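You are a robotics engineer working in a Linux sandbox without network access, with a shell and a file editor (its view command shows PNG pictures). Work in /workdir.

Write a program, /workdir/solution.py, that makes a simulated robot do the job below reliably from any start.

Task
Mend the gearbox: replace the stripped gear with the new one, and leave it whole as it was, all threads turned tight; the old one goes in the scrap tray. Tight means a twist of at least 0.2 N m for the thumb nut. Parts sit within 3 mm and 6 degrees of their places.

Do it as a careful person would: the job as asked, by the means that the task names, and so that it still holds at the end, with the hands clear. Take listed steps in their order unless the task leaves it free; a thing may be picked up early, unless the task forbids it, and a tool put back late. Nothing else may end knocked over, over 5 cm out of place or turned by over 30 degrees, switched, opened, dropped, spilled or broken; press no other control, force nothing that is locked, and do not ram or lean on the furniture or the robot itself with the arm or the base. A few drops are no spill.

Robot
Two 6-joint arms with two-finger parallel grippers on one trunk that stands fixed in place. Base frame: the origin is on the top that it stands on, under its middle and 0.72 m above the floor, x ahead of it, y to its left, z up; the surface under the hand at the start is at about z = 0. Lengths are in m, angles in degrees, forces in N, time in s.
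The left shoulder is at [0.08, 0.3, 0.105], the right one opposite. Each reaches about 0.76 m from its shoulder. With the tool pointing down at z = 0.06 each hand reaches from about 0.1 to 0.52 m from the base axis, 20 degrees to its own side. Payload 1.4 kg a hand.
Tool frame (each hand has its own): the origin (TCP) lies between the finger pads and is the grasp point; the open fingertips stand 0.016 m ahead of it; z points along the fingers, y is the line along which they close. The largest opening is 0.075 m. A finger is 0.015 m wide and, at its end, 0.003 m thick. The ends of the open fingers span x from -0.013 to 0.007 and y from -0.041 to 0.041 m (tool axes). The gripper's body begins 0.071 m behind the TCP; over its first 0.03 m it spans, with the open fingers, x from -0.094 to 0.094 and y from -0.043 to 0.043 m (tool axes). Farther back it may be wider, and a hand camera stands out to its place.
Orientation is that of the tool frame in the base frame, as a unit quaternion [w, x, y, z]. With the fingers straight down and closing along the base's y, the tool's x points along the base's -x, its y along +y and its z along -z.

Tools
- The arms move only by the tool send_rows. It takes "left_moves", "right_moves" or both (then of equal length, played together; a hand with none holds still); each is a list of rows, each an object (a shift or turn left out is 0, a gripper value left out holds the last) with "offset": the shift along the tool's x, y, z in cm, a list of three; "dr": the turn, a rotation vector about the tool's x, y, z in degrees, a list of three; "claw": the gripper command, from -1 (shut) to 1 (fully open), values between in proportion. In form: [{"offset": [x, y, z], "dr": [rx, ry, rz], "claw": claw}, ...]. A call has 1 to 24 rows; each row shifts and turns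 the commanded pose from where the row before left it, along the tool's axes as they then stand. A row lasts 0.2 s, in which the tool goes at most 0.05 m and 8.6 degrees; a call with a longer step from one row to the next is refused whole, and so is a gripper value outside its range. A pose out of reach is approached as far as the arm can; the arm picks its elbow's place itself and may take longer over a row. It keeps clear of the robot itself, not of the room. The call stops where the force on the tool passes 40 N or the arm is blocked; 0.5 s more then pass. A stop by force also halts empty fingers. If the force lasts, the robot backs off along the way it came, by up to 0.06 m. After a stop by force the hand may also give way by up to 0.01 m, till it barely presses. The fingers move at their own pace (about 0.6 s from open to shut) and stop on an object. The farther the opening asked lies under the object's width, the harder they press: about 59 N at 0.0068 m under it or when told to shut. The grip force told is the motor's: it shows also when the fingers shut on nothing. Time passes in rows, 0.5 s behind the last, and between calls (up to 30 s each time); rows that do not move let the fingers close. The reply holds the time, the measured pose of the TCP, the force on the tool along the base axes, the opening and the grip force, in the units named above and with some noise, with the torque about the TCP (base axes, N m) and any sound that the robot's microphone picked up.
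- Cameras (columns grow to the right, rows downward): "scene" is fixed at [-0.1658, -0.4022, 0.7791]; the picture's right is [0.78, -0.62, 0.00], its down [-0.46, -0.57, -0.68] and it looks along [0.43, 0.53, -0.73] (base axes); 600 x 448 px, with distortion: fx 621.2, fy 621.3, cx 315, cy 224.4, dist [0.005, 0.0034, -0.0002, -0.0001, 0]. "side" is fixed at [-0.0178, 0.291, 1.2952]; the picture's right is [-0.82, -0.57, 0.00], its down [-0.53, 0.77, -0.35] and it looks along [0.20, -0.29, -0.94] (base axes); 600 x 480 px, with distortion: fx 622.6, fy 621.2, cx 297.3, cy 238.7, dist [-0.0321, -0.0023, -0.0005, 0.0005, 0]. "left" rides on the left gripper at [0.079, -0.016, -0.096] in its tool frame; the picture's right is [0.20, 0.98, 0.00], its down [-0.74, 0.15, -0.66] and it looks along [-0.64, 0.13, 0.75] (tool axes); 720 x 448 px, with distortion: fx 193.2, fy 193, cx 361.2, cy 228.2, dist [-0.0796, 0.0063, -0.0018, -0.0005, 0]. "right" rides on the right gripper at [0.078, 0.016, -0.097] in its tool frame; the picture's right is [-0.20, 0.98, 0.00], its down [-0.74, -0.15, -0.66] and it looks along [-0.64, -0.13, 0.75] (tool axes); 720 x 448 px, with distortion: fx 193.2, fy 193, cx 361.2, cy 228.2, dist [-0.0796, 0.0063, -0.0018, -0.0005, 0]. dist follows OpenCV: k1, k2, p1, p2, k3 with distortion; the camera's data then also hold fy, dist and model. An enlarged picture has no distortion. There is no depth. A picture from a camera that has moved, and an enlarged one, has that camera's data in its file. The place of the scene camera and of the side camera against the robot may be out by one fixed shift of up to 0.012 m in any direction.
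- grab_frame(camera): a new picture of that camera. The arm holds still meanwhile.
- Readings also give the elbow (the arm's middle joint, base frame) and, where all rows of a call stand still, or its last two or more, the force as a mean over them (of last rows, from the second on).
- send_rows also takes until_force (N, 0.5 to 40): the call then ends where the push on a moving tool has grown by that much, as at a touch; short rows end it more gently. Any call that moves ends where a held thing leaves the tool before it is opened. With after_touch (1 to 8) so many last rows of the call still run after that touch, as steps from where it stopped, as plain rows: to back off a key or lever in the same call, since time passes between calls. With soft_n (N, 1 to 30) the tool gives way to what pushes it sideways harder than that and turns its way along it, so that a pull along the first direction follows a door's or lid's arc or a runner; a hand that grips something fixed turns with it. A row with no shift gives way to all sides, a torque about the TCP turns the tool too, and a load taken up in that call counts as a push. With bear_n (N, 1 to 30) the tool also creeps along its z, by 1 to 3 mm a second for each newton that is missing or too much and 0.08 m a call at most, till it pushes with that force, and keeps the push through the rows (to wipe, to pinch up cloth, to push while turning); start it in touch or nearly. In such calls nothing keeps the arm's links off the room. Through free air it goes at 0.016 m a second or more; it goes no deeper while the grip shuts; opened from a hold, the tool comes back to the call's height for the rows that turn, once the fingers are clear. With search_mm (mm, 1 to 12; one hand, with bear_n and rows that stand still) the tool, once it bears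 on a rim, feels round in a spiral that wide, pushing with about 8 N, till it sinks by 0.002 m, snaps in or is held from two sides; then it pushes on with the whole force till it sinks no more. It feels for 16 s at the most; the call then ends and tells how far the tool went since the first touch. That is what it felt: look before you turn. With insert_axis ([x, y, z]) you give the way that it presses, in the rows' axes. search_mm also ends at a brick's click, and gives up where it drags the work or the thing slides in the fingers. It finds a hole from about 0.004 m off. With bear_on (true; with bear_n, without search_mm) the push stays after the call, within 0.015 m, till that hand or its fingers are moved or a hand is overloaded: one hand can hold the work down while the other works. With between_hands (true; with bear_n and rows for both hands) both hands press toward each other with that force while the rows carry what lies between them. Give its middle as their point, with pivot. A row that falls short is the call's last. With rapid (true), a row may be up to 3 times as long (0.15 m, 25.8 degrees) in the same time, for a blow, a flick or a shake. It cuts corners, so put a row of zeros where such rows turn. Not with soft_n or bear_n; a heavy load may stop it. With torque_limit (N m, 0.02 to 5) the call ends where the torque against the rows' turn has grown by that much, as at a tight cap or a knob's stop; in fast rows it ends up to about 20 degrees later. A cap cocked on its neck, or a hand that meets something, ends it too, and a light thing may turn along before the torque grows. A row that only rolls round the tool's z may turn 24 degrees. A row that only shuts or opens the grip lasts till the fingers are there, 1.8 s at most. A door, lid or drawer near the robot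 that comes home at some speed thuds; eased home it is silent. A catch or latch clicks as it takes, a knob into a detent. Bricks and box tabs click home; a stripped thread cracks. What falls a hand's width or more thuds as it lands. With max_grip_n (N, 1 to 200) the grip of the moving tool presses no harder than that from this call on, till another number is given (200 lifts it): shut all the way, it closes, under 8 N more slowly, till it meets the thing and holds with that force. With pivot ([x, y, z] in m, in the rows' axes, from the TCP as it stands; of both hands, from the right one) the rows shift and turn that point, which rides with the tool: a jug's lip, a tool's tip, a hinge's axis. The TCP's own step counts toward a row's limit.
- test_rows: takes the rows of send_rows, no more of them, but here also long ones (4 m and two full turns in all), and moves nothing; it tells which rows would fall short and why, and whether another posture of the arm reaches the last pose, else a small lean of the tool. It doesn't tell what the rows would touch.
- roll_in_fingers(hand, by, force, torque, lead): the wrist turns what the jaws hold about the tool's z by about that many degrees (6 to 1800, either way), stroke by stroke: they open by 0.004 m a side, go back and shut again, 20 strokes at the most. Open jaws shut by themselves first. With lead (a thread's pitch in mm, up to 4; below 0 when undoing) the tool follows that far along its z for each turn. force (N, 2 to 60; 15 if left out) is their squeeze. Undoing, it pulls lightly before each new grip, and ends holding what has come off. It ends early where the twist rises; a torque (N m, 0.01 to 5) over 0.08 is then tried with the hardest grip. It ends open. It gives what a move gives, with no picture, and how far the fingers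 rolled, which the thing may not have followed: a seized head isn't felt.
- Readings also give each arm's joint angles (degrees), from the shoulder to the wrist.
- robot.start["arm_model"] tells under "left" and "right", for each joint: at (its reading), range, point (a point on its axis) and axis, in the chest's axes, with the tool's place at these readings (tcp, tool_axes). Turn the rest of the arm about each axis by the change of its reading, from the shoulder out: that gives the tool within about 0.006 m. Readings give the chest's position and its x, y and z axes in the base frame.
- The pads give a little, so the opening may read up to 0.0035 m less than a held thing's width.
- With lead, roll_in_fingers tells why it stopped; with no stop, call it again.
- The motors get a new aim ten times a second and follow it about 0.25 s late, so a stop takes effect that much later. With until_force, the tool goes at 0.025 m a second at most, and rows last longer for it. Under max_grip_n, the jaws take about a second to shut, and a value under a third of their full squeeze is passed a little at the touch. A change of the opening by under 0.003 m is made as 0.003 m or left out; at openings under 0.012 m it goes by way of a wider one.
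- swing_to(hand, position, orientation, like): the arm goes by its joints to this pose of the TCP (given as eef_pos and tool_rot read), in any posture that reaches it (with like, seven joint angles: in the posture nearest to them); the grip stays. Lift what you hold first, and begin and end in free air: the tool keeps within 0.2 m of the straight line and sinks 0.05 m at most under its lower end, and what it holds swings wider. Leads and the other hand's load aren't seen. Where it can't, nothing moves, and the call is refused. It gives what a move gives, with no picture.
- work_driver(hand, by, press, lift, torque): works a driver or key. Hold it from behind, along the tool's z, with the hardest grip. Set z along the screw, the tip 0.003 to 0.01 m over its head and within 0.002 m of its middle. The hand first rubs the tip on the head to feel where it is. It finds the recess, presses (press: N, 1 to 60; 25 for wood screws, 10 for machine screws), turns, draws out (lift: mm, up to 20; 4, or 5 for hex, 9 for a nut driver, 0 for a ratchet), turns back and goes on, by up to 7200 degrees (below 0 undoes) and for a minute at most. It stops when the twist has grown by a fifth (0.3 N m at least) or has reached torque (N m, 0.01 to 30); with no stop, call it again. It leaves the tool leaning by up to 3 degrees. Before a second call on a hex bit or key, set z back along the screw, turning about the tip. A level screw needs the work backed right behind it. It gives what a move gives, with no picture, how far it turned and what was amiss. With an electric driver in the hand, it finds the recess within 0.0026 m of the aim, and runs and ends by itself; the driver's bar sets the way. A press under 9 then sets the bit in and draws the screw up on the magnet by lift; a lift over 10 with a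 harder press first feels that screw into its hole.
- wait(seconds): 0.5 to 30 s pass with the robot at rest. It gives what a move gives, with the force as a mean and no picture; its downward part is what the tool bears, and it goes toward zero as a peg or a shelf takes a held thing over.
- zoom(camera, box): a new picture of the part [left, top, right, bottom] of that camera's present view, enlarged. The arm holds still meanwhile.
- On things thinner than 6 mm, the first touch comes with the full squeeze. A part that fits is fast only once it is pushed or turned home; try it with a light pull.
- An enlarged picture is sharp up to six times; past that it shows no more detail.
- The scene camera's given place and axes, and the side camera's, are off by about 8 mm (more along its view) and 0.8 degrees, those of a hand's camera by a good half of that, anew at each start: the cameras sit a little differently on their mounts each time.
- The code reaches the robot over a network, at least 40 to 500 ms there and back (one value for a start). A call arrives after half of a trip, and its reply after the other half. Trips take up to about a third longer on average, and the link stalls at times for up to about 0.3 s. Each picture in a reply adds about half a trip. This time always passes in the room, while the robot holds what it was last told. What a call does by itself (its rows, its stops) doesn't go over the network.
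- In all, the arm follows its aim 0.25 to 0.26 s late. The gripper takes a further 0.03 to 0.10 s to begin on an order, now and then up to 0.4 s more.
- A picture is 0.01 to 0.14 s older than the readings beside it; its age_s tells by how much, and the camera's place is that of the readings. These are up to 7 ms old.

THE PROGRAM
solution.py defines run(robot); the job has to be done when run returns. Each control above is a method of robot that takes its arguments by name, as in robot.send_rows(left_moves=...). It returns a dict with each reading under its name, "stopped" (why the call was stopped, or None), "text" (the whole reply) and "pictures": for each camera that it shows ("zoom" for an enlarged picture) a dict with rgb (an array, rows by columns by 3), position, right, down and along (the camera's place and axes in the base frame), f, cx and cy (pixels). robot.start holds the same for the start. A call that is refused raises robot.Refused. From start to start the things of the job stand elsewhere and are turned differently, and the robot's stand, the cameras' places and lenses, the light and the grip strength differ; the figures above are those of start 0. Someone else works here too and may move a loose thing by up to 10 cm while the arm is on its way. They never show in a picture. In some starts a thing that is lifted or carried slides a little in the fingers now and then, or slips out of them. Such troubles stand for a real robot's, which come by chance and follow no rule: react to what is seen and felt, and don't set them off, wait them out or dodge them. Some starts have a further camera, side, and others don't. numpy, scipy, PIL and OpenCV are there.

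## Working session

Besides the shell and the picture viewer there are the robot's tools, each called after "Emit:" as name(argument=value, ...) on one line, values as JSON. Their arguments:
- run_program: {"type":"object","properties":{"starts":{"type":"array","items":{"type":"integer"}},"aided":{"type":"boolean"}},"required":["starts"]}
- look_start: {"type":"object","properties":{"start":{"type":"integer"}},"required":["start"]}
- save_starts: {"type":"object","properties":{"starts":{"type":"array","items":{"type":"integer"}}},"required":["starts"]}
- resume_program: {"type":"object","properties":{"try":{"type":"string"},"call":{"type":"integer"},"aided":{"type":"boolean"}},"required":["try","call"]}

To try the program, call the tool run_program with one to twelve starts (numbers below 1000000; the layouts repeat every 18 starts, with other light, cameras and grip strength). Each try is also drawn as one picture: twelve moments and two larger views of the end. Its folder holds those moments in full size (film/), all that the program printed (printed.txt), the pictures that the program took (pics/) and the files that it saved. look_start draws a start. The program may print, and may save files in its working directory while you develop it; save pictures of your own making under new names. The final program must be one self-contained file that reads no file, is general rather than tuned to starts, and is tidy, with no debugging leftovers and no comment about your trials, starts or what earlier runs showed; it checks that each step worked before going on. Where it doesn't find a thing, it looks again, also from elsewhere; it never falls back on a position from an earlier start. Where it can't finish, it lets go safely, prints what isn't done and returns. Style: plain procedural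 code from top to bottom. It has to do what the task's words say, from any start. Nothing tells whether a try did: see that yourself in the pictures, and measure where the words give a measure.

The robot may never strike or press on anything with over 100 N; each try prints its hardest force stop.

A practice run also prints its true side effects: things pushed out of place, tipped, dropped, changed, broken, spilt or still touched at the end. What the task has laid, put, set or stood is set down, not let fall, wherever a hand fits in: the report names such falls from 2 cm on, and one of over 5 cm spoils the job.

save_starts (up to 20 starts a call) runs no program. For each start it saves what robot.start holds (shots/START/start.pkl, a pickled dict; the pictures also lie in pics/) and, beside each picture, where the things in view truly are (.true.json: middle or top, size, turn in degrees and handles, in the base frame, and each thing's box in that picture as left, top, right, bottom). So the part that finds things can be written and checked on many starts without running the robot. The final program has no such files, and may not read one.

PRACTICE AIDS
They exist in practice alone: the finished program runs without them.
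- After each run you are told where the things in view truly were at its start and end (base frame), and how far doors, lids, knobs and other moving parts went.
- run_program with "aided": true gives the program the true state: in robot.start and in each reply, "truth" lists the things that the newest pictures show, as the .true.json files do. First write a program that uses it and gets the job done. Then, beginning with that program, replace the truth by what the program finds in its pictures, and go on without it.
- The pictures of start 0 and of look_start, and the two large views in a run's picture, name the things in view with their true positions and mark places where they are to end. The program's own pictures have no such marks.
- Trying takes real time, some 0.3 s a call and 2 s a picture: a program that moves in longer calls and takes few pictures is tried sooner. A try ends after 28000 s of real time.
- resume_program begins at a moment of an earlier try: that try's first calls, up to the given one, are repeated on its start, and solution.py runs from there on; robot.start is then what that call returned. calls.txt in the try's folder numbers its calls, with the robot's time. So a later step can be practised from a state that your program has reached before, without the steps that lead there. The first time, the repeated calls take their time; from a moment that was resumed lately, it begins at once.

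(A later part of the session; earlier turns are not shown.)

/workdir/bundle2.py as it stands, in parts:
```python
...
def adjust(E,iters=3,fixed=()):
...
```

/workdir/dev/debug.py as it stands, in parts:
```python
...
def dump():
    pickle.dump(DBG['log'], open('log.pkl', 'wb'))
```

```bash
cd /workdir && cat src/e_arm.py
```

```text
# ---------------------------------------------------------------- what the program knows
# The world is a dict. Its filter holds, for each arm, the lasting and the passing error of the six
# joint readings, and then the gearbox's x, y and yaw.

LASTING = np.array([1.5, 1.5, 2., 2., 2., 2.]) * DEG
PASSING = np.array([.15, .15, .2, .4, .4, .4]) * DEG
FRICTION = np.array([.3, .55, .55, .38, .45, .48]) * DEG
STIFFNESS = np.array([80., 80, 80, 10, 10, 10])


class Unfinished(Exception):
    """A step could not be done."""


def read_pose(reply, hand):
    w, x, y, z = reply[hand + '_tool_rot']
    return pose(Rotation.from_quat([x, y, z, w]).as_matrix(), reply[hand + '_eef_pos'])


def new_world(robot):
    world = {'robot': robot, 'arms': {}, 'parts': {}, 'state': np.zeros(27), 'tray': None, 'map': None,
             'doubt': np.diag(np.r_[LASTING, PASSING, LASTING, PASSING, .05, .05, .3] ** 2)}
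    chest = np.array(robot.start['chest position'])
    for index, hand in enumerate(HANDS):
        model = robot.start['arm_model'][hand]
        axis = np.array(model['axis'])[JOINTS]
        tool = Rotation.from_matrix(np.array(model['tool_axes']).T).as_matrix()
        pic = robot.start['pictures'][hand]
        world['arms'][hand] = {
            'hand': hand, 'slot': 12 * index, 'side': 1 - 2 * index,
            'at': np.radians(model['at'])[JOINTS], 'range': np.radians(model['range'])[JOINTS],
            'point': np.array(model['point'])[JOINTS] + chest, 'tool': pose(tool, model['tcp'] + chest),
            'axis': axis / np.linalg.norm(axis, axis=1, keepdims=True),
            'mount': inv(read_pose(robot.start, hand)) @ camera_pose(pic), 'lens': pic,
            'offset': np.zeros(6), 'bias': np.zeros(6), 'lead': np.zeros(6), 'holds': None, 'synced': False}
    take_readings(world, robot.start)
    for arm in world['arms'].values():
        arm['sent'] = arm['q'].copy()
    return world


def take_readings(world, reply):
    for hand, arm in world['arms'].items():
        q = np.radians(reply[hand + '_joint angles'])[JOINTS]
        T, J = forward(arm, q[None])
        weight = 1 / np.array([1e-4] * 3 + [1.5e-3] * 3)
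        A, error = J[0] * weight[:, None], pose_errors(read_pose(reply, hand)[None], T)[0] * weight
        arm['q'] = q + np.linalg.solve(A.T @ A + np.eye(6) / 6e-4 ** 2, A.T @ error)
        arm['opening'] = reply[hand + '_opening']
        arm['force'] = np.array(reply[hand + '_contact_force'])


def tool_pose(arm):
    """Where the tool truly is."""
    return tool_at(arm, arm['q'] + arm['offset'])


def aim_of(arm):
    """Where the tool would truly be if the joints had no friction."""
    return tool_at(arm, arm['sent'] + arm['bias'] + arm['offset'])


def box_pose(world):
    return shift(*world['state'][24:26], 0, world['state'][26])


def set_state(world, state, doubt):
    world['state'], world['doubt'] = state, doubt
    for arm in world['arms'].values():
        arm['offset'] = state[arm['slot']:arm['slot'] + 6] + state[arm['slot'] + 6:arm['slot'] + 12]


def let_drift(world, arm, travel):
    """The errors of the readings change as the joints travel."""
    keep, noise = np.ones(27), np.zeros(27)
    slot = arm['slot']
    keep[slot + 6:slot + 12] = np.exp(-(travel + .1 * travel.max()) / (6 * DEG))
    noise[slot + 6:slot + 12] = PASSING ** 2 * (1 - keep[slot + 6:slot + 12] ** 2)
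    noise[slot:slot + 6] = (.2 * DEG) ** 2 * travel
    set_state(world, world['state'] * keep, world['doubt'] * np.outer(keep, keep) + np.diag(noise))


def box_may_have_moved(world, distance):
    world['doubt'][24:, 24:] += np.diag([distance, distance, 8 * distance]) ** 2


def learn_from_box(world, arm, q, fit):
    """Updates the filter with the gearbox's pose as the arm's camera saw it from joint readings q."""
    def expected(state):
        slot = arm['slot']
        camera = tool_at(arm, q + state[slot:slot + 6] + state[slot + 6:slot + 12]) @ arm['mount']
        return untwist(inv(fit['T']) @ inv(camera) @ shift(*state[24:26], 0, state[26]))

    noise = np.linalg.inv(fit['info'] + np.eye(6)) * 2 + np.diag([1e-4] * 3 + [1e-3] * 3) ** 2
    start, state = world['state'], world['state']
    for _ in range(2):
        error = expected(state)
        H = np.stack([(expected(state + v) - error) / 1e-5 for v in np.eye(27) * 1e-5], 1)
        surprise = -error - H @ (start - state)
        if surprise @ np.linalg.solve(H @ world['doubt'] @ H.T + noise, surprise) > 40:
            box_may_have_moved(world, np.linalg.norm(surprise[:3]) + .1 * abs(surprise[5]))
        gain = world['doubt'] @ H.T @ np.linalg.inv(H @ world['doubt'] @ H.T + noise)
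        state = start + gain @ surprise
    doubt = world['doubt'] - gain @ H @ world['doubt']
    set_state(world, state, (doubt + doubt.T) / 2)


# ---------------------------------------------------------------- moving

def call(world, name, **arguments):
    reply = getattr(world['robot'], name)(**arguments)
    take_readings(world, reply)
    return reply


def lost_aim(arm):
    arm['sent'], arm['lead'], arm['synced'] = arm['q'].copy(), np.zeros(6), False


def sync(world, arm):
    """After a call that moved the commanded pose by itself, tells the robot anew where the tool is."""
    if arm['synced']:
        return
    arm['sent'] = np.clip(arm['q'], arm['range'][:, 0] + DEG / 2, arm['range'][:, 1] - DEG / 2)
    T = tool_at(arm, arm['sent'])
    x, y, z, w = Rotation.from_matrix(T[:3, :3]).as_quat().tolist()
    try:
        call(world, 'swing_to', hand=arm['hand'], position=T[:3, 3].tolist(), orientation=[w, x, y, z],
             like=np.degrees(np.insert(arm['sent'], 2, 0)).tolist())
    except world['robot'].Refused:
        return
    arm['synced'] = True


def play(world, arm, route, claw=None, lead=True, **options):
    """Sends a route of joint commands as rows; tells whether it was stopped on the way.

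    With lead, each joint's command runs ahead by what its friction takes."""
    route = np.vstack([arm['sent'], route])
    steps = np.diff(route, axis=0)
    most = np.array([.04, 7.6 * DEG]) * (3 if options.get('rapid') else 1)
    ahead = arm['lead']
    fine = [route[0] + ahead]
    for q, step in zip(route, steps):
        ahead = np.clip(ahead + 3 * step, -FRICTION, FRICTION) * lead
        start, end = fine[-1], np.clip(q + step + ahead, *(arm['range'] + [DEG / 4, -DEG / 4]).T)
        move = untwist(inv(tool_at(arm, start)) @ tool_at(arm, end))
        count = 1 + int(max(np.linalg.norm(move.reshape(2, 3), axis=1) / most) / 1.1)
        fine += [start + (end - start) * (k + 1) / count for k in range(count)]
    poses = forward(arm, np.array(fine))[0]
    moves = [untwist(inv(a) @ b) for a, b in zip(poses, poses[1:])]
    rows = [{'offset': (100 * move[:3]).round(5).tolist(), 'dr': (move[3:] / DEG).round(5).tolist()} for move in moves]
    if claw is not None:
        rows[0]['claw'] = claw
    let_drift(world, arm, np.maximum(np.ptp(route, axis=0) - 2 * DEG, np.abs(steps.sum(0))))
    for first in range(0, len(rows), 24):
        reply = call(world, 'send_rows', **{arm['hand'] + '_moves': rows[first:first + 24]}, **options)
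        if reply['stopped']:
            lost_aim(arm)
            return True
    arm['sent'], arm['lead'] = route[-1], fine[-1] - route[-1]
    return False


def commands_for(arm, q):
    return np.clip(q - arm['offset'] - arm['bias'], arm['range'][:, 0] + DEG / 2, arm['range'][:, 1] - DEG / 2)


def route_through(arm, goals, pace):
    """Joint commands for straight lines through true tool poses, at pace m/s."""
    q, start, route = arm['sent'] + arm['bias'] + arm['offset'], aim_of(arm), []
    for goal in goals:
        end = inverse(arm, [goal], margin=DEG / 2)[0][0]
        length = np.linalg.norm(goal[:3, 3] - start[:3, 3])
        count = 1 + int(max(length / (.2 * pace), np.abs(end - q).max() / (7 * DEG)))
        share = np.arange(1, count + 1)[:, None] / count
        between = q + (end - q) * share
        poses = forward(arm, between)[0]
        poses[:, :3, 3] = start[:3, 3] + (goal[:3, 3] - start[:3, 3]) * share
        away = poses[:-1, :2, 3] - arm['point'][0, :2]
        poses[:-1, :2, 3] += away * np.maximum(0, .15 / np.linalg.norm(away, axis=1, keepdims=True) - 1)
        route.append(commands_for(arm, inverse(arm, poses, between, DEG / 2)[0]))
        q, start = end, goal
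    return np.vstack(route)


def glide(world, arm, *goals, pace=.15, claw=None, **options):
    sync(world, arm)
    return play(world, arm, route_through(arm, goals, pace), claw, **options)


def go(world, arm, *goals, pace=.15, claw=None):
    """A glide through free air."""
    if glide(world, arm, *goals, pace=pace, claw=claw):
        raise Unfinished('the %s hand met something' % arm['hand'])
    arm['bias'] += .25 * np.clip(arm['q'] - arm['sent'] - arm['bias'], -.6 * DEG, .6 * DEG)


def quiver(size, count):
    """A fading tremor of the joints, which works their friction off."""
    return size * np.array([(1 - k / count) * (-1) ** k for k in range(count + 1)])[:, None] * [.7, 1, -1, 1, 1, 1]


def settle(world, arm, goal, size=1.5 * DEG, count=14):
    sync(world, arm)
    route = route_through(arm, [goal], .1)
    if play(world, arm, np.vstack([route, route[-1] + quiver(size, count)]), lead=False):
        raise Unfinished('the %s hand met something' % arm['hand'])
    arm['bias'] += .6 * np.clip(arm['q'] - arm['sent'] - arm['bias'], -DEG, DEG)


def pushing(arm, goals, force):
    """Joint commands that push down with this force when the tool is held at these poses."""
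    q = inverse(arm, goals, arm['q'] + arm['offset'], DEG / 2)[0]
    return commands_for(arm, q - np.reshape(force, (-1, 1)) * forward(arm, q)[1][:, 2] / STIFFNESS)


def claw_for(opening):
    return float(np.clip(2 * opening / .075 - 1, -1, 1))


def set_jaws(world, arm, opening, **options):
    call(world, 'send_rows', **{arm['hand'] + '_moves': [{'claw': claw_for(opening)}]}, **options)


# ---------------------------------------------------------------- looking with a hand camera

def zoom_on(world, arm, points):
    """An enlarged picture of points that are given in the tool's frame."""
    lens = arm['lens']
    height, width = lens['rgb'].shape[:2]
    pixels = np.clip(project(lens, apply(inv(arm['mount']), points)), [110, 4], [width - 110, height - 4])
    low, high = pixels.min(0), pixels.max(0)
    size = np.array([1, height / width]) * np.clip(max((high - low) * [1, width / height]) + 16, width / 6, width)
    corner = np.clip((low + high - size) / 2, 0, [width, height] - size)
    box = np.r_[corner, corner + size].round().astype(int).tolist()
    pic = world['robot'].zoom(camera=arm['hand'], box=box)['pictures']['zoom']
    pic['q'] = arm['q'].copy()
    return pic


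def hand_body(arm):
    return hand_shape(arm['opening'], 1.2), inv(arm['mount'])


def locate_camera(world, arm):
    """Finds the camera's true place in the tool's frame from the fingers at two openings."""
    given = inv(arm['mount'])
    for _ in range(3):
        information, pull = np.diag(1 / np.array([.004] * 3 + [.005] * 3) ** 2), np.zeros(6)
        fits = []
        for opening in (.03, .075):
            set_jaws(world, arm, opening)
            shape = finger_shape(arm['opening'])
            pic = zoom_on(world, arm, edges_of(shape, None)[0])
            guesses = [fit['T'] for fit in fits] + [given]
            fits.append(find_shape(pic, shape, guesses, [], [.005] * 3 + [.006] * 3, .012))
            information = information + fits[-1]['info']
            pull = pull + fits[-1]['info'] @ untwist(inv(given) @ fits[-1]['T'])
        if min(fit['share'] for fit in fits) > .55:
            arm['mount'] = inv(given @ twist(np.linalg.solve(information, pull)))
            return
        glide(world, arm, shift(-.02, 0, .01) @ aim_of(arm) @ shift(yaw=-.3 * arm['side']))
    raise Unfinished('the %s camera does not show its fingers' % arm['hand'])


def box_shape(world):
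    shape = list(BASE)
    for name, part in world['parts'].items():
        if part['where'] == 'box':
            shape += seated(KINDS[name]['body'], raised(KINDS[name]['seat'], part.get('rise', 0)))
    return shape


def bodies_around(world, arm, skip=()):
    """What may hide things from the arm's camera."""
    to_camera = inv(tool_pose(arm) @ arm['mount'])
    bodies = [hand_body(arm)]
    if 'box' not in skip:
        bodies.append((box_shape(world), to_camera @ box_pose(world)))
    for name, part in world['parts'].items():
        if name not in skip and part['where'] == 'table':
            bodies.append((KINDS[name]['body'], to_camera @ part['T']))
        elif name not in skip and name == arm['holds']:
            bodies.append((KINDS[name]['body'], inv(arm['mount']) @ part['in hand']))
    return bodies


def look_at_box(world, arm, span=.008):
    """Refines where the gearbox is against the hand; gives the picture, or None if it isn't seen there."""
    shape = box_shape(world)
    pic = zoom_on(world, arm, apply(inv(tool_pose(arm)) @ box_pose(world), skin_of(shape)))
    guess = inv(tool_pose(arm) @ arm['mount']) @ box_pose(world)
    others = bodies_around(world, arm, ['box'])
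    fit = find_shape(pic, shape, [guess], others, [span] * 3 + [4 * span] * 3, span)
    if fit['share'] < .55:
        guesses = [guess @ shift(yaw=angle * DEG) for angle in (0, -4, 4, -8, 8)]
        fit = max(fit, find_shape(pic, shape, guesses, others, [.02] * 3 + [.1] * 3, .03), key=lambda f: f['good'])
    if fit['share'] < .45 or fit['good'] < 80:
        return None
    learn_from_box(world, arm, arm['q'], fit)
    pic['box'] = fit['T']
    return pic


def fit_part(pic, name, guess, others, spread, span):
    """Fits a part, trying the turns at which its teeth, lobes or flats may stand."""
    kind = KINDS[name]
    turns = [0, -.25, .25, .5] if kind['detail'] else [0]
    guesses = [guess @ shift(yaw=k * kind['period']) for k in turns]
    return find_shape(pic, kind['body'] + kind['detail'], guesses, others, spread, span)


def look_in_hand(world, arm):
    """Refines how the held part sits in the fingers; tells whether it is seen there."""
    name = arm['holds']
    part, kind = world['parts'][name], KINDS[name]
    pic = zoom_on(world, arm, apply(part['in hand'], skin_of(kind['body'])))
    guess = inv(arm['mount']) @ part['in hand']
    fit = fit_part(pic, name, guess, [hand_body(arm)], [.002] * 3 + [2 * DEG] * 2 + [.3], .003)
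    if fit['share'] < .4:
        return False
    part['in hand'] = arm['mount'] @ fit['T']
    return True


def look_at_part(world, arm, name, span=.008):
    """Refines where a part stands on the table; tells whether it is seen there."""
    part, kind = world['parts'][name], KINDS[name]
    camera = tool_pose(arm) @ arm['mount']
    skin = skin_of(kind['body'])
    pic = zoom_on(world, arm, apply(inv(tool_pose(arm)) @ part['T'], skin + span * np.sign(skin) * [1, 1, 0]))
    spread = [span, span, .002, DEG, DEG, .3 if name != 'cover' else .05]
    fit = fit_part(pic, name, inv(camera) @ part['T'], bodies_around(world, arm, [name]), spread, span)
    if fit['share'] < .4:
        return False
    T = camera @ fit['T']
    part['T'] = shift(*T[:3, 3], yaw_of(T))
    return True
```

```bash
cd /workdir && cat src/f_plan.py src/g_work.py dev/debug.py dev/x6.py; cat show.py; cat tr.sh build.sh
```

```text
# ---------------------------------------------------------------- planning

FIXTURES = np.vstack([circle(r * MM, z, x) + [0, y, 0]
                      for x, y, r, top in ((0, 0, 50, .06), (0, 0, 30, .4), (.06, .3, 55, .16), (.06, -.3, 55, .16))
                      for z in np.arange(0, top + .01, .02)])


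def obstacles(world, skip=()):
    """Points on everything that the hand has to keep clear of."""
    points = [FIXTURES, apply(box_pose(world), skin_of(BASE))]
    for name, part in world['parts'].items():
        if name not in skip and part['where'] in ('box', 'table'):
            points.append(apply(part_pose(world, name), skin_of(KINDS[name]['body'])))
    if world['tray'] is not None:
        points.append(apply(world['tray'], frame(75, 55, 30, step=8.)['points']))
    if world['map'] is not None:
        points.append(world['map']['obstacles'])
    return np.vstack(points)


def part_pose(world, name):
    part = world['parts'][name]
    return raised(box_pose(world) @ KINDS[name]['seat'], part.get('rise', 0)) if part['where'] == 'box' else part['T']


def clearance(T, hand, points):
    """How far the hand, with its camera, is at least from the points."""
    local = apply(inv(T), points[np.linalg.norm(points[:, :2] - T[:2, 3], axis=1) < .16])
    if not len(local):
        return .1
    gaps = [(local @ feature['planes'][:, :3].T + feature['planes'][:, 3]).max(1).min() for feature in hand]
    return min(gaps + [np.linalg.norm(local - [.09, 0, -.107], axis=1).min() - .04])


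def grasp_pose(name, yaw, pitch):
    """The tool's pose in the part's frame."""
    lift = .004 * abs(np.sin(pitch))
    return pointing_down(0, 0, KINDS[name]['tip'] + .004 + lift, yaw, pitch) @ shift(-.001 * (name[:3] != 'nut'), 0, -.012)


def grasp_costs(arm, name, T, grasps, lift, points):
    """The cost of holding the part at T, and up to lift above it, with each grasp."""
    poses = T @ np.array(grasps)
    cost = np.zeros(len(grasps))
    for height in (0, lift):
        q, error = inverse(arm, raised(poses, height), margin=DEG)
        q = q - arm['offset']
        spare = np.minimum(q - arm['range'][:, 0], arm['range'][:, 1] - q).min(1) / DEG
        cost += np.maximum(0, 6 - spare) ** 2 / 8 + 3 * np.linalg.norm(error[:, 3:], axis=1) / DEG
        cost += 1e3 * (np.linalg.norm(error[:, :3], axis=1) > .001) + np.maximum(0, 35 - q[:, 2] / DEG) / 4
    hand = hand_shape(KINDS[name]['width'] + .016)
    for i in np.flatnonzero(cost < 30):
        gap = clearance(poses[i], hand, points) / MM
        cost[i] += np.clip(8 - gap, 0, None) ** 2 / 12 + 1e3 * (gap < 0)
    return cost + 5 * np.linalg.norm(T[:2, 3] - arm['point'][0, :2])


def plan_move(world, name, start, goal, hands=HANDS):
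    """The best way to carry a part from start to goal, as (cost, arm, grasp, goal turned as need be)."""
    kind = KINDS[name]
    yaws = np.arange(0, 360, 180 if name == 'cover' else 10) * DEG
    period = 10 * DEG if kind['free'] or goal[2, 3] < .01 and name != 'cover' else kind['period']
    points = obstacles(world, [name])
    best = (np.inf, None, None, None)
    for arm in (world['arms'][hand] for hand in hands):
        if max(np.linalg.norm(T[:2, 3] - arm['point'][0, :2]) for T in (start, goal)) > .56:
            continue
        for pitch in np.array([0] if name[:3] == 'nut' else [0, 6, -6, 12, -12, 20]) * DEG:
            if abs(pitch) / DEG / 3 > best[0] - 3:
                continue
            grasps = [grasp_pose(name, yaw, pitch) for yaw in yaws]
            costs = []
            for T in (start, goal):
                in_box = T[2, 3] > .01
                lift = kind['entry'] - kind['seat'][2, 3] + .012 if in_box else .03
                costs.append(grasp_costs(arm, name, T, grasps, lift, points))
                if in_box and name != 'cover':
                    costs[-1] += 1.5 * np.cos(yaws + yaw_of(T) - world['state'][26]) ** 2
            for i, j in np.ndindex(len(yaws), len(yaws)):
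                spin = wrap(yaws[j] - yaws[i])
                cost = costs[0][i] + costs[1][j] + abs(pitch) / DEG / 3 + .3 * abs(spin)
                if cost < best[0] and abs(wrap(spin, period)) < DEG:
                    best = (cost, arm, grasps[i], goal @ shift(yaw=spin))
    return best


def carry_height(world, arm, goal):
    """The height at which the tool, and what it holds, passes over everything on the way to goal."""
    start, name = tool_pose(arm), arm['holds']
    below, reach = .016, .06
    if name:
        below = max(below, world['parts'][name]['in hand'][2, 3] + .1 * KINDS[name]['radius'])
        reach = max(reach, KINDS[name]['radius'] + .025)
    points = obstacles(world)[len(FIXTURES):]
    way = goal[:2, 3] - start[:2, 3]
    along = np.clip((points[:, :2] - start[:2, 3]) @ way / (way @ way + 1e-9), 0, 1)
    beside = np.linalg.norm(points[:, :2] - start[:2, 3] - along[:, None] * way, axis=1)
    return np.max(points[:, 2] - .9 * np.maximum(0, beside - reach), initial=.01) + below + .018


def travel(world, arm, goal, claw=None):
    """Up, across and down to the goal."""
    sync(world, arm)
    start = aim_of(arm)
    top = carry_height(world, arm, goal)
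    stops = [raised(T, top - T[2, 3]) for T in (start, goal) if T[2, 3] < top - .003]
    go(world, arm, *stops, goal, claw=claw)


def rest_pose(arm):
    return pointing_down(.2, .4 * arm['side'], .15, .5 * arm['side'])


def take_turn(world, arm):
    """Gets the other arm out of the way."""
    for other in world['arms'].values():
        if other is not arm and np.linalg.norm(aim_of(other)[:3, 3] - rest_pose(other)[:3, 3]) > .03:
            travel(world, other, rest_pose(other))


# ---------------------------------------------------------------- taking a part and setting it down

PITCH = .001
THREAD = .006


class Missing(Exception):
    """A part is not where it was thought to be."""


def sight(world, arm, name):
    seen = look_at_box(world, arm) if world['parts'][name]['where'] == 'box' else look_at_part(world, arm, name)
    if not seen:
        raise Missing(name)


def reach_for(world, arm, name, grasp):
    """Brings the open fingers round the part."""
    kind = KINDS[name]
    above = kind['height'] - kind['tip'] + .012
    travel(world, arm, raised(part_pose(world, name) @ grasp, above), claw_for(kind['width'] + .018))
    for height, tolerance in ((above, .003), (0, .0015)):
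        if height == 0:
            go(world, arm, part_pose(world, name) @ grasp, pace=.05)
        for _ in range(4):
            sight(world, arm, name)
            goal = raised(part_pose(world, name) @ grasp, height)
            miss = np.linalg.norm(goal[:3, 3] - tool_pose(arm)[:3, 3])
            say('reach', name, height, untwist(inv(goal) @ tool_pose(arm)) * UNIT)
            if miss > tolerance:
                go(world, arm, goal, pace=.05)
            if miss < 2 * tolerance:
                break


def grip(world, arm, name):
    """Shuts the fingers; tells whether they hold something as wide as the part."""
    set_jaws(world, arm, 0)
    return abs(arm['opening'] + .001 - KINDS[name]['width']) < .003


def now_held(world, arm, name):
    part = world['parts'][name]
    part['in hand'] = inv(tool_pose(arm)) @ part_pose(world, name)
    part['where'], arm['holds'] = 'hand', name


def over_nut(world, name, yaw):
    return pointing_down(*part_pose(world, name)[:3, 3], yaw) @ shift(-.001, 0, -KINDS[name]['tip'] - .016)


def stroke_of(world, arm, name):
    """The widest span of tool turns over which the arm can work the nut."""
    away = (box_pose(world) @ KINDS[name]['seat'])[:2, 3] - arm['point'][0, :2]
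    yaws = np.arctan2(away[1], away[0]) + np.arange(-130, 131, 4) * DEG
    poses = np.array([pointing_down(*(box_pose(world) @ KINDS[name]['seat'])[:2, 3], .094, yaw) for yaw in yaws])
    q, error = inverse(arm, poses, margin=2 * DEG)
    hand, points = hand_shape(.036), obstacles(world, [name])
    fine = (np.linalg.norm(error[:, :3], axis=1) < .0005) & (np.linalg.norm(error[:, 3:], axis=1) < .5 * DEG)
    fine &= np.array([clearance(T, hand, points) > .001 for T in poses])
    ends = np.flatnonzero(np.diff(np.r_[0, fine, 0])).reshape(-1, 2)
    return max(((yaws[a], yaws[b - 1]) for a, b in ends), key=np.ptp, default=(0, 0))


def swing_round(world, arm, name, start, end, climb=0., force=0., step=7 * DEG, **options):
    """Turns the tool about the nut's axis."""
    sync(world, arm)
    shares = np.linspace(0, 1, 2 + int(abs(end - start) / step))
    goals = [raised(over_nut(world, name, start + (end - start) * share), climb * share) for share in shares]
    q = inverse(arm, goals, margin=DEG / 2)[0]
    return play(world, arm, commands_for(arm, q - force * forward(arm, q)[1][:, 2] / STIFFNESS), **options)


def tool_yaw(arm, near):
    return near + wrap(yaw_of(tool_pose(arm) @ inv(pointing_down(0, 0, 0))) - near)


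def regrip_nut(world, arm, name, yaw):
    """Opens, swings round to yaw and takes the nut anew."""
    set_jaws(world, arm, .038)
    away = tool_pose(arm)[:2, 3] - arm['point'][0, :2]
    swing_round(world, arm, name, tool_yaw(arm, np.arctan2(away[1], away[0])), yaw, step=21 * DEG, rapid=True)
    box_may_have_moved(world, .001)
    sight(world, arm, name)
    say('regrip', untwist(inv(over_nut(world, name, yaw)) @ tool_pose(arm)) * UNIT)
    if np.linalg.norm(over_nut(world, name, yaw)[:3, 3] - tool_pose(arm)[:3, 3]) > .0015:
        go(world, arm, over_nut(world, name, yaw), pace=.05)
    if not grip(world, arm, name):
        raise Missing(name)


def unscrew(world, arm, name):
    """Turns the nut up its thread, and ends holding it free."""
    part = world['parts'][name]
    low, high = stroke_of(world, arm, name)
    say('stroke', low / DEG, high / DEG)
    climb = PITCH * (high - low) / (2 * np.pi)
    for _ in range(int(2.5 * THREAD / climb)):
        regrip_nut(world, arm, name, low)
        swing_round(world, arm, name, low, high, climb)
        part['rise'] = min(THREAD, part.get('rise', 0) + climb)
        if part['rise'] > THREAD - .0004:
            before = tool_pose(arm)
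            now_held(world, arm, name)
            glide(world, arm, raised(aim_of(arm), .005), pace=.03)
            say('pull', (tool_pose(arm)[2, 3] - before[2, 3]) * 1000, arm['force'])
            if tool_pose(arm)[2, 3] - before[2, 3] > .0025:
                return
            part['where'], arm['holds'] = 'box', None
            glide(world, arm, over_nut(world, name, high), pace=.03)
    raise Unfinished('the %s does not come off' % name)


def take(world, arm, name, grasp):
    part, kind = world['parts'][name], KINDS[name]
    in_box = part['where'] == 'box'
    reach_for(world, arm, name, grasp)
    if in_box and name.startswith('nut'):
        unscrew(world, arm, name)
    elif grip(world, arm, name):
        now_held(world, arm, name)
    else:
        raise Missing(name)
    foot = (tool_pose(arm) @ part['in hand'])[2, 3]
    top = raised(aim_of(arm), (kind['entry'] + .01 if in_box else .025) - foot)
    glide(world, arm, top, pace=.04)
    say('lifted', untwist(inv(top) @ tool_pose(arm)) * UNIT, arm['force'], arm['opening'])
    if in_box:
        box_may_have_moved(world, .001)
        look_at_box(world, arm)
    if not look_in_hand(world, arm):
        say('NOT SEEN IN HAND')


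def set_down(world, arm, goal):
    """Lowers the held part until it stands, and lets go of it."""
    name = arm['holds']
    part, kind = world['parts'][name], KINDS[name]
    T = goal @ inv(part['in hand'])
    travel(world, arm, raised(T, .012))
    for depth in (.004, .008, .012, .016):
        glide(world, arm, raised(T, -depth), pace=.025)
        say('down', depth, (tool_pose(arm)[2, 3] - T[2, 3]) * 1000, arm['force'])
        if tool_pose(arm)[2, 3] - (T[2, 3] - depth) > .003:
            break
    T = tool_pose(arm)
    glide(world, arm, T, pace=.05)
    stands = T @ part['in hand']
    part['where'], part['T'], arm['holds'] = 'table', shift(*stands[:3, 3], yaw_of(stands)), None
    set_jaws(world, arm, kind['width'] + .018)
    go(world, arm, raised(T, kind['height'] - kind['tip'] + .015), pace=.08)
    if not look_at_part(world, arm, name):
        say('NOT SEEN ON TABLE')


# ======== development hooks
import pickle, time, os
from PIL import Image
np.set_printoptions(precision=2, suppress=True, linewidth=200)
UNIT = np.array([1000] * 3 + [1 / DEG] * 3)
DBG = {'n': 0, 'log': [], 'time': 0, 'pics': 0, 'text': ''}


def say(*a):
    with open('trace.txt', 'a') as f:
        print('[%d %.0fs]' % (DBG['n'], DBG['time']), *a, file=f)


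def spy(robot, first=0):
    DBG['n'] = first

    class Spy:
        Refused = robot.Refused
        start = robot.start

        def __getattr__(self, name):
            def method(**k):
                DBG['n'] += 1
                try:
                    r = getattr(robot, name)(**k)
                except robot.Refused as e:
                    say('REFUSED', name, e)
                    raise
                DBG['time'] = r.get('time', DBG['time'])
                DBG['text'] = r['text']
                extra = [l for l in r['text'].split('\n') if not l.startswith((' ', 'time', 'left_', 'right_', 'chest', 'taken', 'left joints', 'right joints'))]
                if r['stopped'] or extra:
                    say(name, (r['stopped'] or '')[:110], '|'.join(extra)[:300])
                for p in r.get('pictures', {}).values():
                    p['n'] = DBG['n']
                    p['file'] = 'p%04d.png' % DBG['n']
                    Image.fromarray(p['rgb']).save(p['file'], compress_level=1)
                DBG['log'].append({'n': DBG['n'], 'call': name, 'args': k, 'reply': {a: b for a, b in r.items() if a not in ('pictures', 'text')}})
                return r
            return method
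    return Spy()


def lean(pic):
    return {k: v for k, v in pic.items() if k not in ('rgb', 'tones', 'grain', 'classes')}


_find_shape = find_shape


def find_shape(pic, shape, guesses, others, spread, span):
    import sys
    fit = _find_shape(pic, shape, guesses, others, spread, span)
    f = sys._getframe(1)
    who = f.f_code.co_name
    if who == 'fit_part':
        who = f.f_back.f_code.co_name + ':' + f.f_locals['name']
    w = DBG.get('world')
    if 'n' in pic:
        say('  fit', who, 'p%d' % pic['n'], 'share %.2f good %d' % (fit['share'], fit['good']), untwist(inv(guesses[0]) @ fit['T']) * UNIT)
        DBG['log'].append({'n': DBG['n'], 'fit': who, 'shape': [f for f in shape], 'pic': lean(pic), 'T': fit['T'], 'guess': guesses[0], 'share': fit['share'], 'info': fit['info'],
                           'inbox': [n for n, p in w['parts'].items() if p['where'] == 'box'] if w else [],
                           'arms': {h: {k: (v.copy() if hasattr(v, 'copy') else v) for k, v in a.items() if k in ('q', 'offset', 'mount', 'opening', 'holds', 'sent')} for h, a in w['arms'].items()} if w else {},
                           'inhand': {n: p['in hand'].copy() for n, p in w['parts'].items() if p['where'] == 'hand'} if w else {},
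                           'box': box_pose(w) if w else None})
    return fit


def checkpoint(world, tag=''):
    say('CHECKPOINT', tag)
    pickle.dump({k: v for k, v in world.items() if k != 'robot'}, open('ck%d.pkl' % DBG['n'], 'wb'))


def restore(robot, folder, n):
    world = pickle.load(open('/workdir/runs/%s/ck%d.pkl' % (folder, n), 'rb'))
    world['robot'] = spy(robot, n)
    DBG['world'] = world
    for a in world['arms'].values(): a.setdefault('lead', np.zeros(6))
    return world


def snap(world, point, half=.07, camera='scene'):
    p = world['first'][camera]
    c = apply(inv(camera_pose(p)), point)
    u = project(p, c)
    h = half * p['f'] / c[2]
    world['robot'].zoom(camera=camera, box=[int(u[0] - h), int(u[1] - h * .75), int(u[0] + h), int(u[1] + h * .75)])
    say('  snap', camera)


def dump():
    pickle.dump(DBG['log'], open('log.pkl', 'wb'))


def run(robot):
    try:
        world = restore(robot, '010_start4', 203)
        arm = world['arms']['right']; name = 'nut by the spool'; part = world['parts'][name]
        part['rise'] = .0177
        now_held(world, arm, name)
        go(world, arm, raised(aim_of(arm), .015))
        look_in_hand(world, arm)
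        H = part['in hand']
        set_down(world, arm, shift(.25, -.35, 0, yaw_of(pointing_down(0, 0, 0, 0) @ H)))
        checkpoint(world, name)
        for name, spot in (('nut by the motor', (.19, -.39)), ('cover', (.33, -.55)), ('spacer', (.24, -.28)), ('blue gear', (.19, -.2)), ('stripped gear', (.27, .06))):
            cost, arm, G, goal = plan_move(world, name, part_pose(world, name), shift(*spot), ['right'])
            say('PLAN', name, cost, yaw_of(G @ inv(pointing_down(0, 0, 0))) / DEG, tilt_of(G @ inv(pointing_down(0, 0, 0))) / DEG)
            take(world, arm, name, G)
            snap(world, tool_pose(arm)[:3, 3] - [0, 0, .03])
            if name[:3] == 'nut':
                goal = shift(*spot, 0, yaw_of(pointing_down(0, 0, 0, 0) @ world['parts'][name]['in hand']))
            set_down(world, arm, goal)
            checkpoint(world, name)
            if name in ('cover', 'blue gear', 'stripped gear'):
                B = box_pose(world)
                for x, yaw in ((-.02, 0), (.02, 90), (.04, -75)):
                    P = pointing_down(*apply(B, [x, 0, .125]), (yaw + 14) * DEG, .1)
                    travel(world, arm, P, 1); look_at_box(world, arm)
                    pic = zoom_on(world, arm, apply(inv(tool_pose(arm)) @ B, [[-.06, -.03, .02], [-.06, .03, .06], [.09, .03, .02], [.09, -.03, .09]]))
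                    find_shape(pic, box_shape(world), [inv(tool_pose(arm) @ arm['mount']) @ box_pose(world)], bodies_around(world, arm, ['box']), [.001] * 3 + [.003] * 3, .001)
                snap(world, apply(B, [0, 0, .04]), .08)
        checkpoint(world, 'end')
    except Exception:
        import traceback; say(traceback.format_exc())
    finally:
        dump()
"""show.py run n... : overlays of logged fits (with the current models)"""
import sys,glob,pickle
exec(''.join(open(f).read() for f in sorted(glob.glob('/workdir/src/*.py'))))
from PIL import Image
np.set_printoptions(precision=2,suppress=True,linewidth=200)
UNIT=np.array([1000]*3+[1/DEG]*3)
def rundir(r): return glob.glob('/workdir/runs/%s*'%r)[0]
def fits(r):
    d=rundir(r); out=[]
    for e in pickle.load(open(d+'/log.pkl','rb')):
        if 'fit' in e: e['dir']=d; out.append(e)
    return out
def getpic(e):
    p=dict(e['pic']); p['rgb']=np.array(Image.open(e['dir']+'/'+p['file'])); return p
def shape_of(e):
    if 'shape' in e: return e['shape']
    if ':' in e['fit']:
        k=KINDS[e['fit'].split(':')[1]]; return k['body']+k['detail']
    s=list(BASE)
    for n in e['inbox']: s+=seated(KINDS[n]['body'],KINDS[n]['seat'])
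    return s
def overlay(pic,items,others=[],k=1,gamma=1):
    im=cv2.resize(pic['rgb'],None,fx=k,fy=k,interpolation=cv2.INTER_CUBIC).copy()
    im=(255*(im/255.)**gamma).astype(np.uint8)
    for (shape,T),c in zip(items,[(255,0,255),(0,255,255),(255,255,0),(0,255,0)]*3):
        for u in seen_edges(pic,shape,T,others)[1]: cv2.circle(im,tuple(np.round(((u+.5)*k-.5)*16).astype(int).tolist()),14,c,-1,cv2.LINE_AA,4)
    return im
def sheet(ims,cols,fn='/workdir/v/m.png',scale=1):
    W=max(i.shape[1] for i in ims);H=max(i.shape[0] for i in ims); rows=(len(ims)+cols-1)//cols
    M=np.zeros((H*rows,W*cols,3),np.uint8)
    for k,i in enumerate(ims): M[(k//cols)*H:(k//cols)*H+i.shape[0],(k%cols)*W:(k%cols)*W+i.shape[1]]=i
    if scale!=1: M=cv2.resize(M,None,fx=scale,fy=scale,interpolation=cv2.INTER_AREA)
    Image.fromarray(M).save(fn)
def rectify(pic,T,mode,x,half,lo,hi,k=10,z=0,grid=5):
    """T part->camera. mode 'side': plane through axis facing the camera; 'top': plane z"""
    eye=inv(T)[:3,3]; a=np.arctan2(eye[1],eye[0]-x*MM); s=np.array([-np.sin(a),np.cos(a),0])
    U,V=np.meshgrid((np.arange(2*half*k)+.5)/k-half,hi-(np.arange((hi-lo)*k)+.5)/k)
    P=(np.array([x,0,0])+U[...,None]*s+V[...,None]*np.array([0,0,1.])) if mode=='side' else np.dstack([U+x,V,0*U+z])
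    uv=project(pic,apply(T,P*MM)).astype(np.float32)
    im=cv2.remap(pic['rgb'],uv[...,0],uv[...,1],cv2.INTER_CUBIC)
    im=(255*(im/255.)**.65).astype(np.uint8); g=im.copy()
    for v in range(int(np.ceil(lo/grid))*grid,hi,grid):
        cv2.line(g,(0,(hi-v)*k),(2*half*k,(hi-v)*k),(0,255,255),1); cv2.putText(im,str(v),(0,(hi-v)*k-1),0,.4,(255,0,255),1);cv2.putText(g,str(v),(0,(hi-v)*k-1),0,.4,(255,0,255),1)
    for u in range(-(half//grid)*grid,half,grid):
        cv2.line(g,((u+half)*k,0),((u+half)*k,(hi-lo)*k),(0,255,255) if u else (255,0,0),1)
    return cv2.addWeighted(im,.75,g,.25,0)
if __name__=='__main__':
    F=fits(sys.argv[1]); ims=[]
    for n in sys.argv[2:]:
        es=[e for e in F if e['pic']['n']==int(n)]
        if es:
            last={e['fit']:e for e in es}
            ims.append(overlay(getpic(es[0]),[(shape_of(e),e['T']) for e in last.values()],gamma=.8))
        else: ims.append(np.array(Image.open(rundir(sys.argv[1])+'/p%04d.png'%int(n))))
        cv2.putText(ims[-1],n,(3,14),0,.5,(255,255,255),1)
    sheet(ims,2 if len(ims)>1 else 1)
#!/bin/bash
# tr.sh [run prefix] : trace without the noise
R=$(ls -d /workdir/runs/${1}* | tail -1); echo $R; grep -v -e 'CHECKPOINT $' -e 'zoom ' -e '^\[[0-9 s]*\] send_rows *$' $R/trace.txt | cut -c1-${2:-170}
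#!/bin/bash
# build.sh [dev files...]
cd /workdir; cat src/*.py "$@" > solution.py; python3 -m py_compile solution.py
```

```bash
cd /workdir && sed -i 's/, cut=5), frame({ca0:128}, {cb0:24}, {cz0:0.2}, cut=5)/, cut=4.6), frame({ca0:128}, {cb0:24}, {cz0:0.2}, cut=4.6)/' model_t.txt && cat > /tmp/b.py <<'E'
exec(open('/workdir/bundle2.py').read())
E=pickle.load(open('/workdir/bundleE.pkl','rb'))
from collections import Counter
print(Counter(e['fit'] for e in E))
adjust(E,3)
pickle.dump(E,open('/workdir/bundleE.pkl','wb'))
E
time python3 /tmp/b.py
```

```text
Counter({'look_at_box': 44, 'run': 9, 'look_in_hand:spool': 1, 'rough_park:spool': 1, 'look_in_hand:motor': 1, 'rough_park:motor': 1, 'look_in_hand:collar': 1, 'rough_park:collar': 1, 'look_in_hand:nut by the spool': 1, 'look_at_part:nut by the spool': 1, 'look_in_hand:nut by the motor': 1, 'look_at_part:nut by the motor': 1, 'look_in_hand:cover': 1, 'look_at_part:cover': 1, 'look_in_hand:spacer': 1, 'look_at_part:spacer': 1, 'look_in_hand:blue gear': 1, 'look_at_part:blue gear': 1, 'look_in_hand:stripped gear': 1})
0 max step 0.303 {'look_at_box': 0.77, 'spool': 0.87, 'motor': 0.71, 'collar': 0.7, 'nut by the spool': 0.75, 'nut by the motor': 0.74, 'cover': 0.79, 'run': 0.77, 'spacer': 0.7, 'blue gear': 0.53, 'stripped gear': 0.54}
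1 max step 0.241 {'look_at_box': 0.72, 'spool': 0.86, 'motor': 0.73, 'collar': 0.71, 'nut by the spool': 0.75, 'nut by the motor': 0.74, 'cover': 0.8, 'run': 0.73, 'spacer': 0.69, 'blue gear': 0.53, 'stripped gear': 0.55}
2 max step 0.239 {'look_at_box': 0.72, 'spool': 0.86, 'motor': 0.73, 'collar': 0.71, 'nut by the spool': 0.75, 'nut by the motor': 0.74, 'cover': 0.8, 'run': 0.74, 'spacer': 0.7, 'blue gear': 0.53, 'stripped gear': 0.55}
xm -67.05(-0.05,79%)  xb -24.58(-0.08,74%)  xg 17.96(-0.04,72%)  xr 60.37(-0.13,73%)  ba 129.57(-0.43,89%)  bb 39.59(-0.41,86%)  bh 14.34(+0.34,87%)  ba0 129.92(-0.08,34%)  bb0 39.68(-0.32,23%)  wr 27.64(+0.24,67%)  rz 23.11(+0.61,67%)  hr 8.77(-0.23,58%)  tr 7.37(+0.07,0%)  lr 8.04(-0.06,71%)  lz 24.17(+0.17,71%)  pf 8.00(-0.00,57%)  pr 7.88(-0.02,64%)  pz 56.68(+0.28,71%)  pi 4.24(-0.26,81%)  sr 2.02(+0.12,56%)  sz 76.72(-0.28,56%)  nr 3.05(+0.20,73%)  nz 63.72(-0.28,73%)  nr2 4.05(-0.05,82%)  nz2 62.05(-0.45,82%)  nf 3.96(-0.04,76%)  xr1 4.20(+0.00,0%)  xz1 94.50(+0.00,0%)  xr2 6.35(+0.00,0%)  xz2 92.00(+0.00,0%)  ca 127.79(-0.21,65%)  cb 23.75(-0.25,68%)  cz 7.36(+0.16,70%)  ca0 127.88(-0.12,74%)  cb0 24.08(+0.08,81%)  cz0 0.85(+0.65,80%)  ka 23.46(+0.66,83%)  kz 14.06(+0.06,83%)  ka0 23.42(+0.62,82%)  cr 8.73(-0.27,88%)  cz1 7.55(+0.25,77%)  cp 5.50(-0.50,75%)  or 21.02(+0.02,83%)  oz 25.67(+0.17,85%)  or1 21.08(-0.12,84%)  oz1 18.57(-0.43,83%)  oz0 0.59(+0.09,85%)  oh 6.78(-0.02,95%)  mr 16.57(-0.03,77%)  mz 93.15(+0.15,77%)  mf 17.09(-0.01,77%)  mz1 85.78(+0.28,91%)  mz2 75.05(+0.05,78%)  mz3 57.36(+0.36,87%)  ma 18.22(-0.48,70%)  mb 47.50(+0.80,70%)  ar 11.88(-0.22,87%)  az 9.95(-0.05,87%)  ar0 11.81(-0.29,87%)  az0 0.74(-0.06,87%)  ai 8.36(-0.14,83%)  az1 10.55(+0.35,83%)  af 11.76(-0.24,86%)  er 8.08(-0.02,80%)  ez 9.68(-0.62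,80%)  er0 8.14(+0.04,84%)  ez0 0.37(-0.33,84%)  ei 5.31(-0.19,69%)  ez1 10.26(-0.44,69%)  ef 8.04(+0.04,75%)  ur 3.24(-0.16,89%)  uz 14.58(+0.58,85%)  u1 13.07(-0.23,72%)  u2 11.87(-0.43,71%)  gr 9.04(+0.04,70%)  gz 30.78(-0.22,70%)  gi 5.29(-0.11,83%)  gz1 31.38(+0.08,83%)  wz 19.32(+0.32,68%)  tz 17.04(+0.04,30%)  t0 28.40(+0.10,30%)  ta 3.18(+0.18,30%)  t1 31.96(+0.26,30%)  tb 1.39(+0.59,30%)
real	0m20.166s
user	0m34.806s
sys	0m0.356s
```

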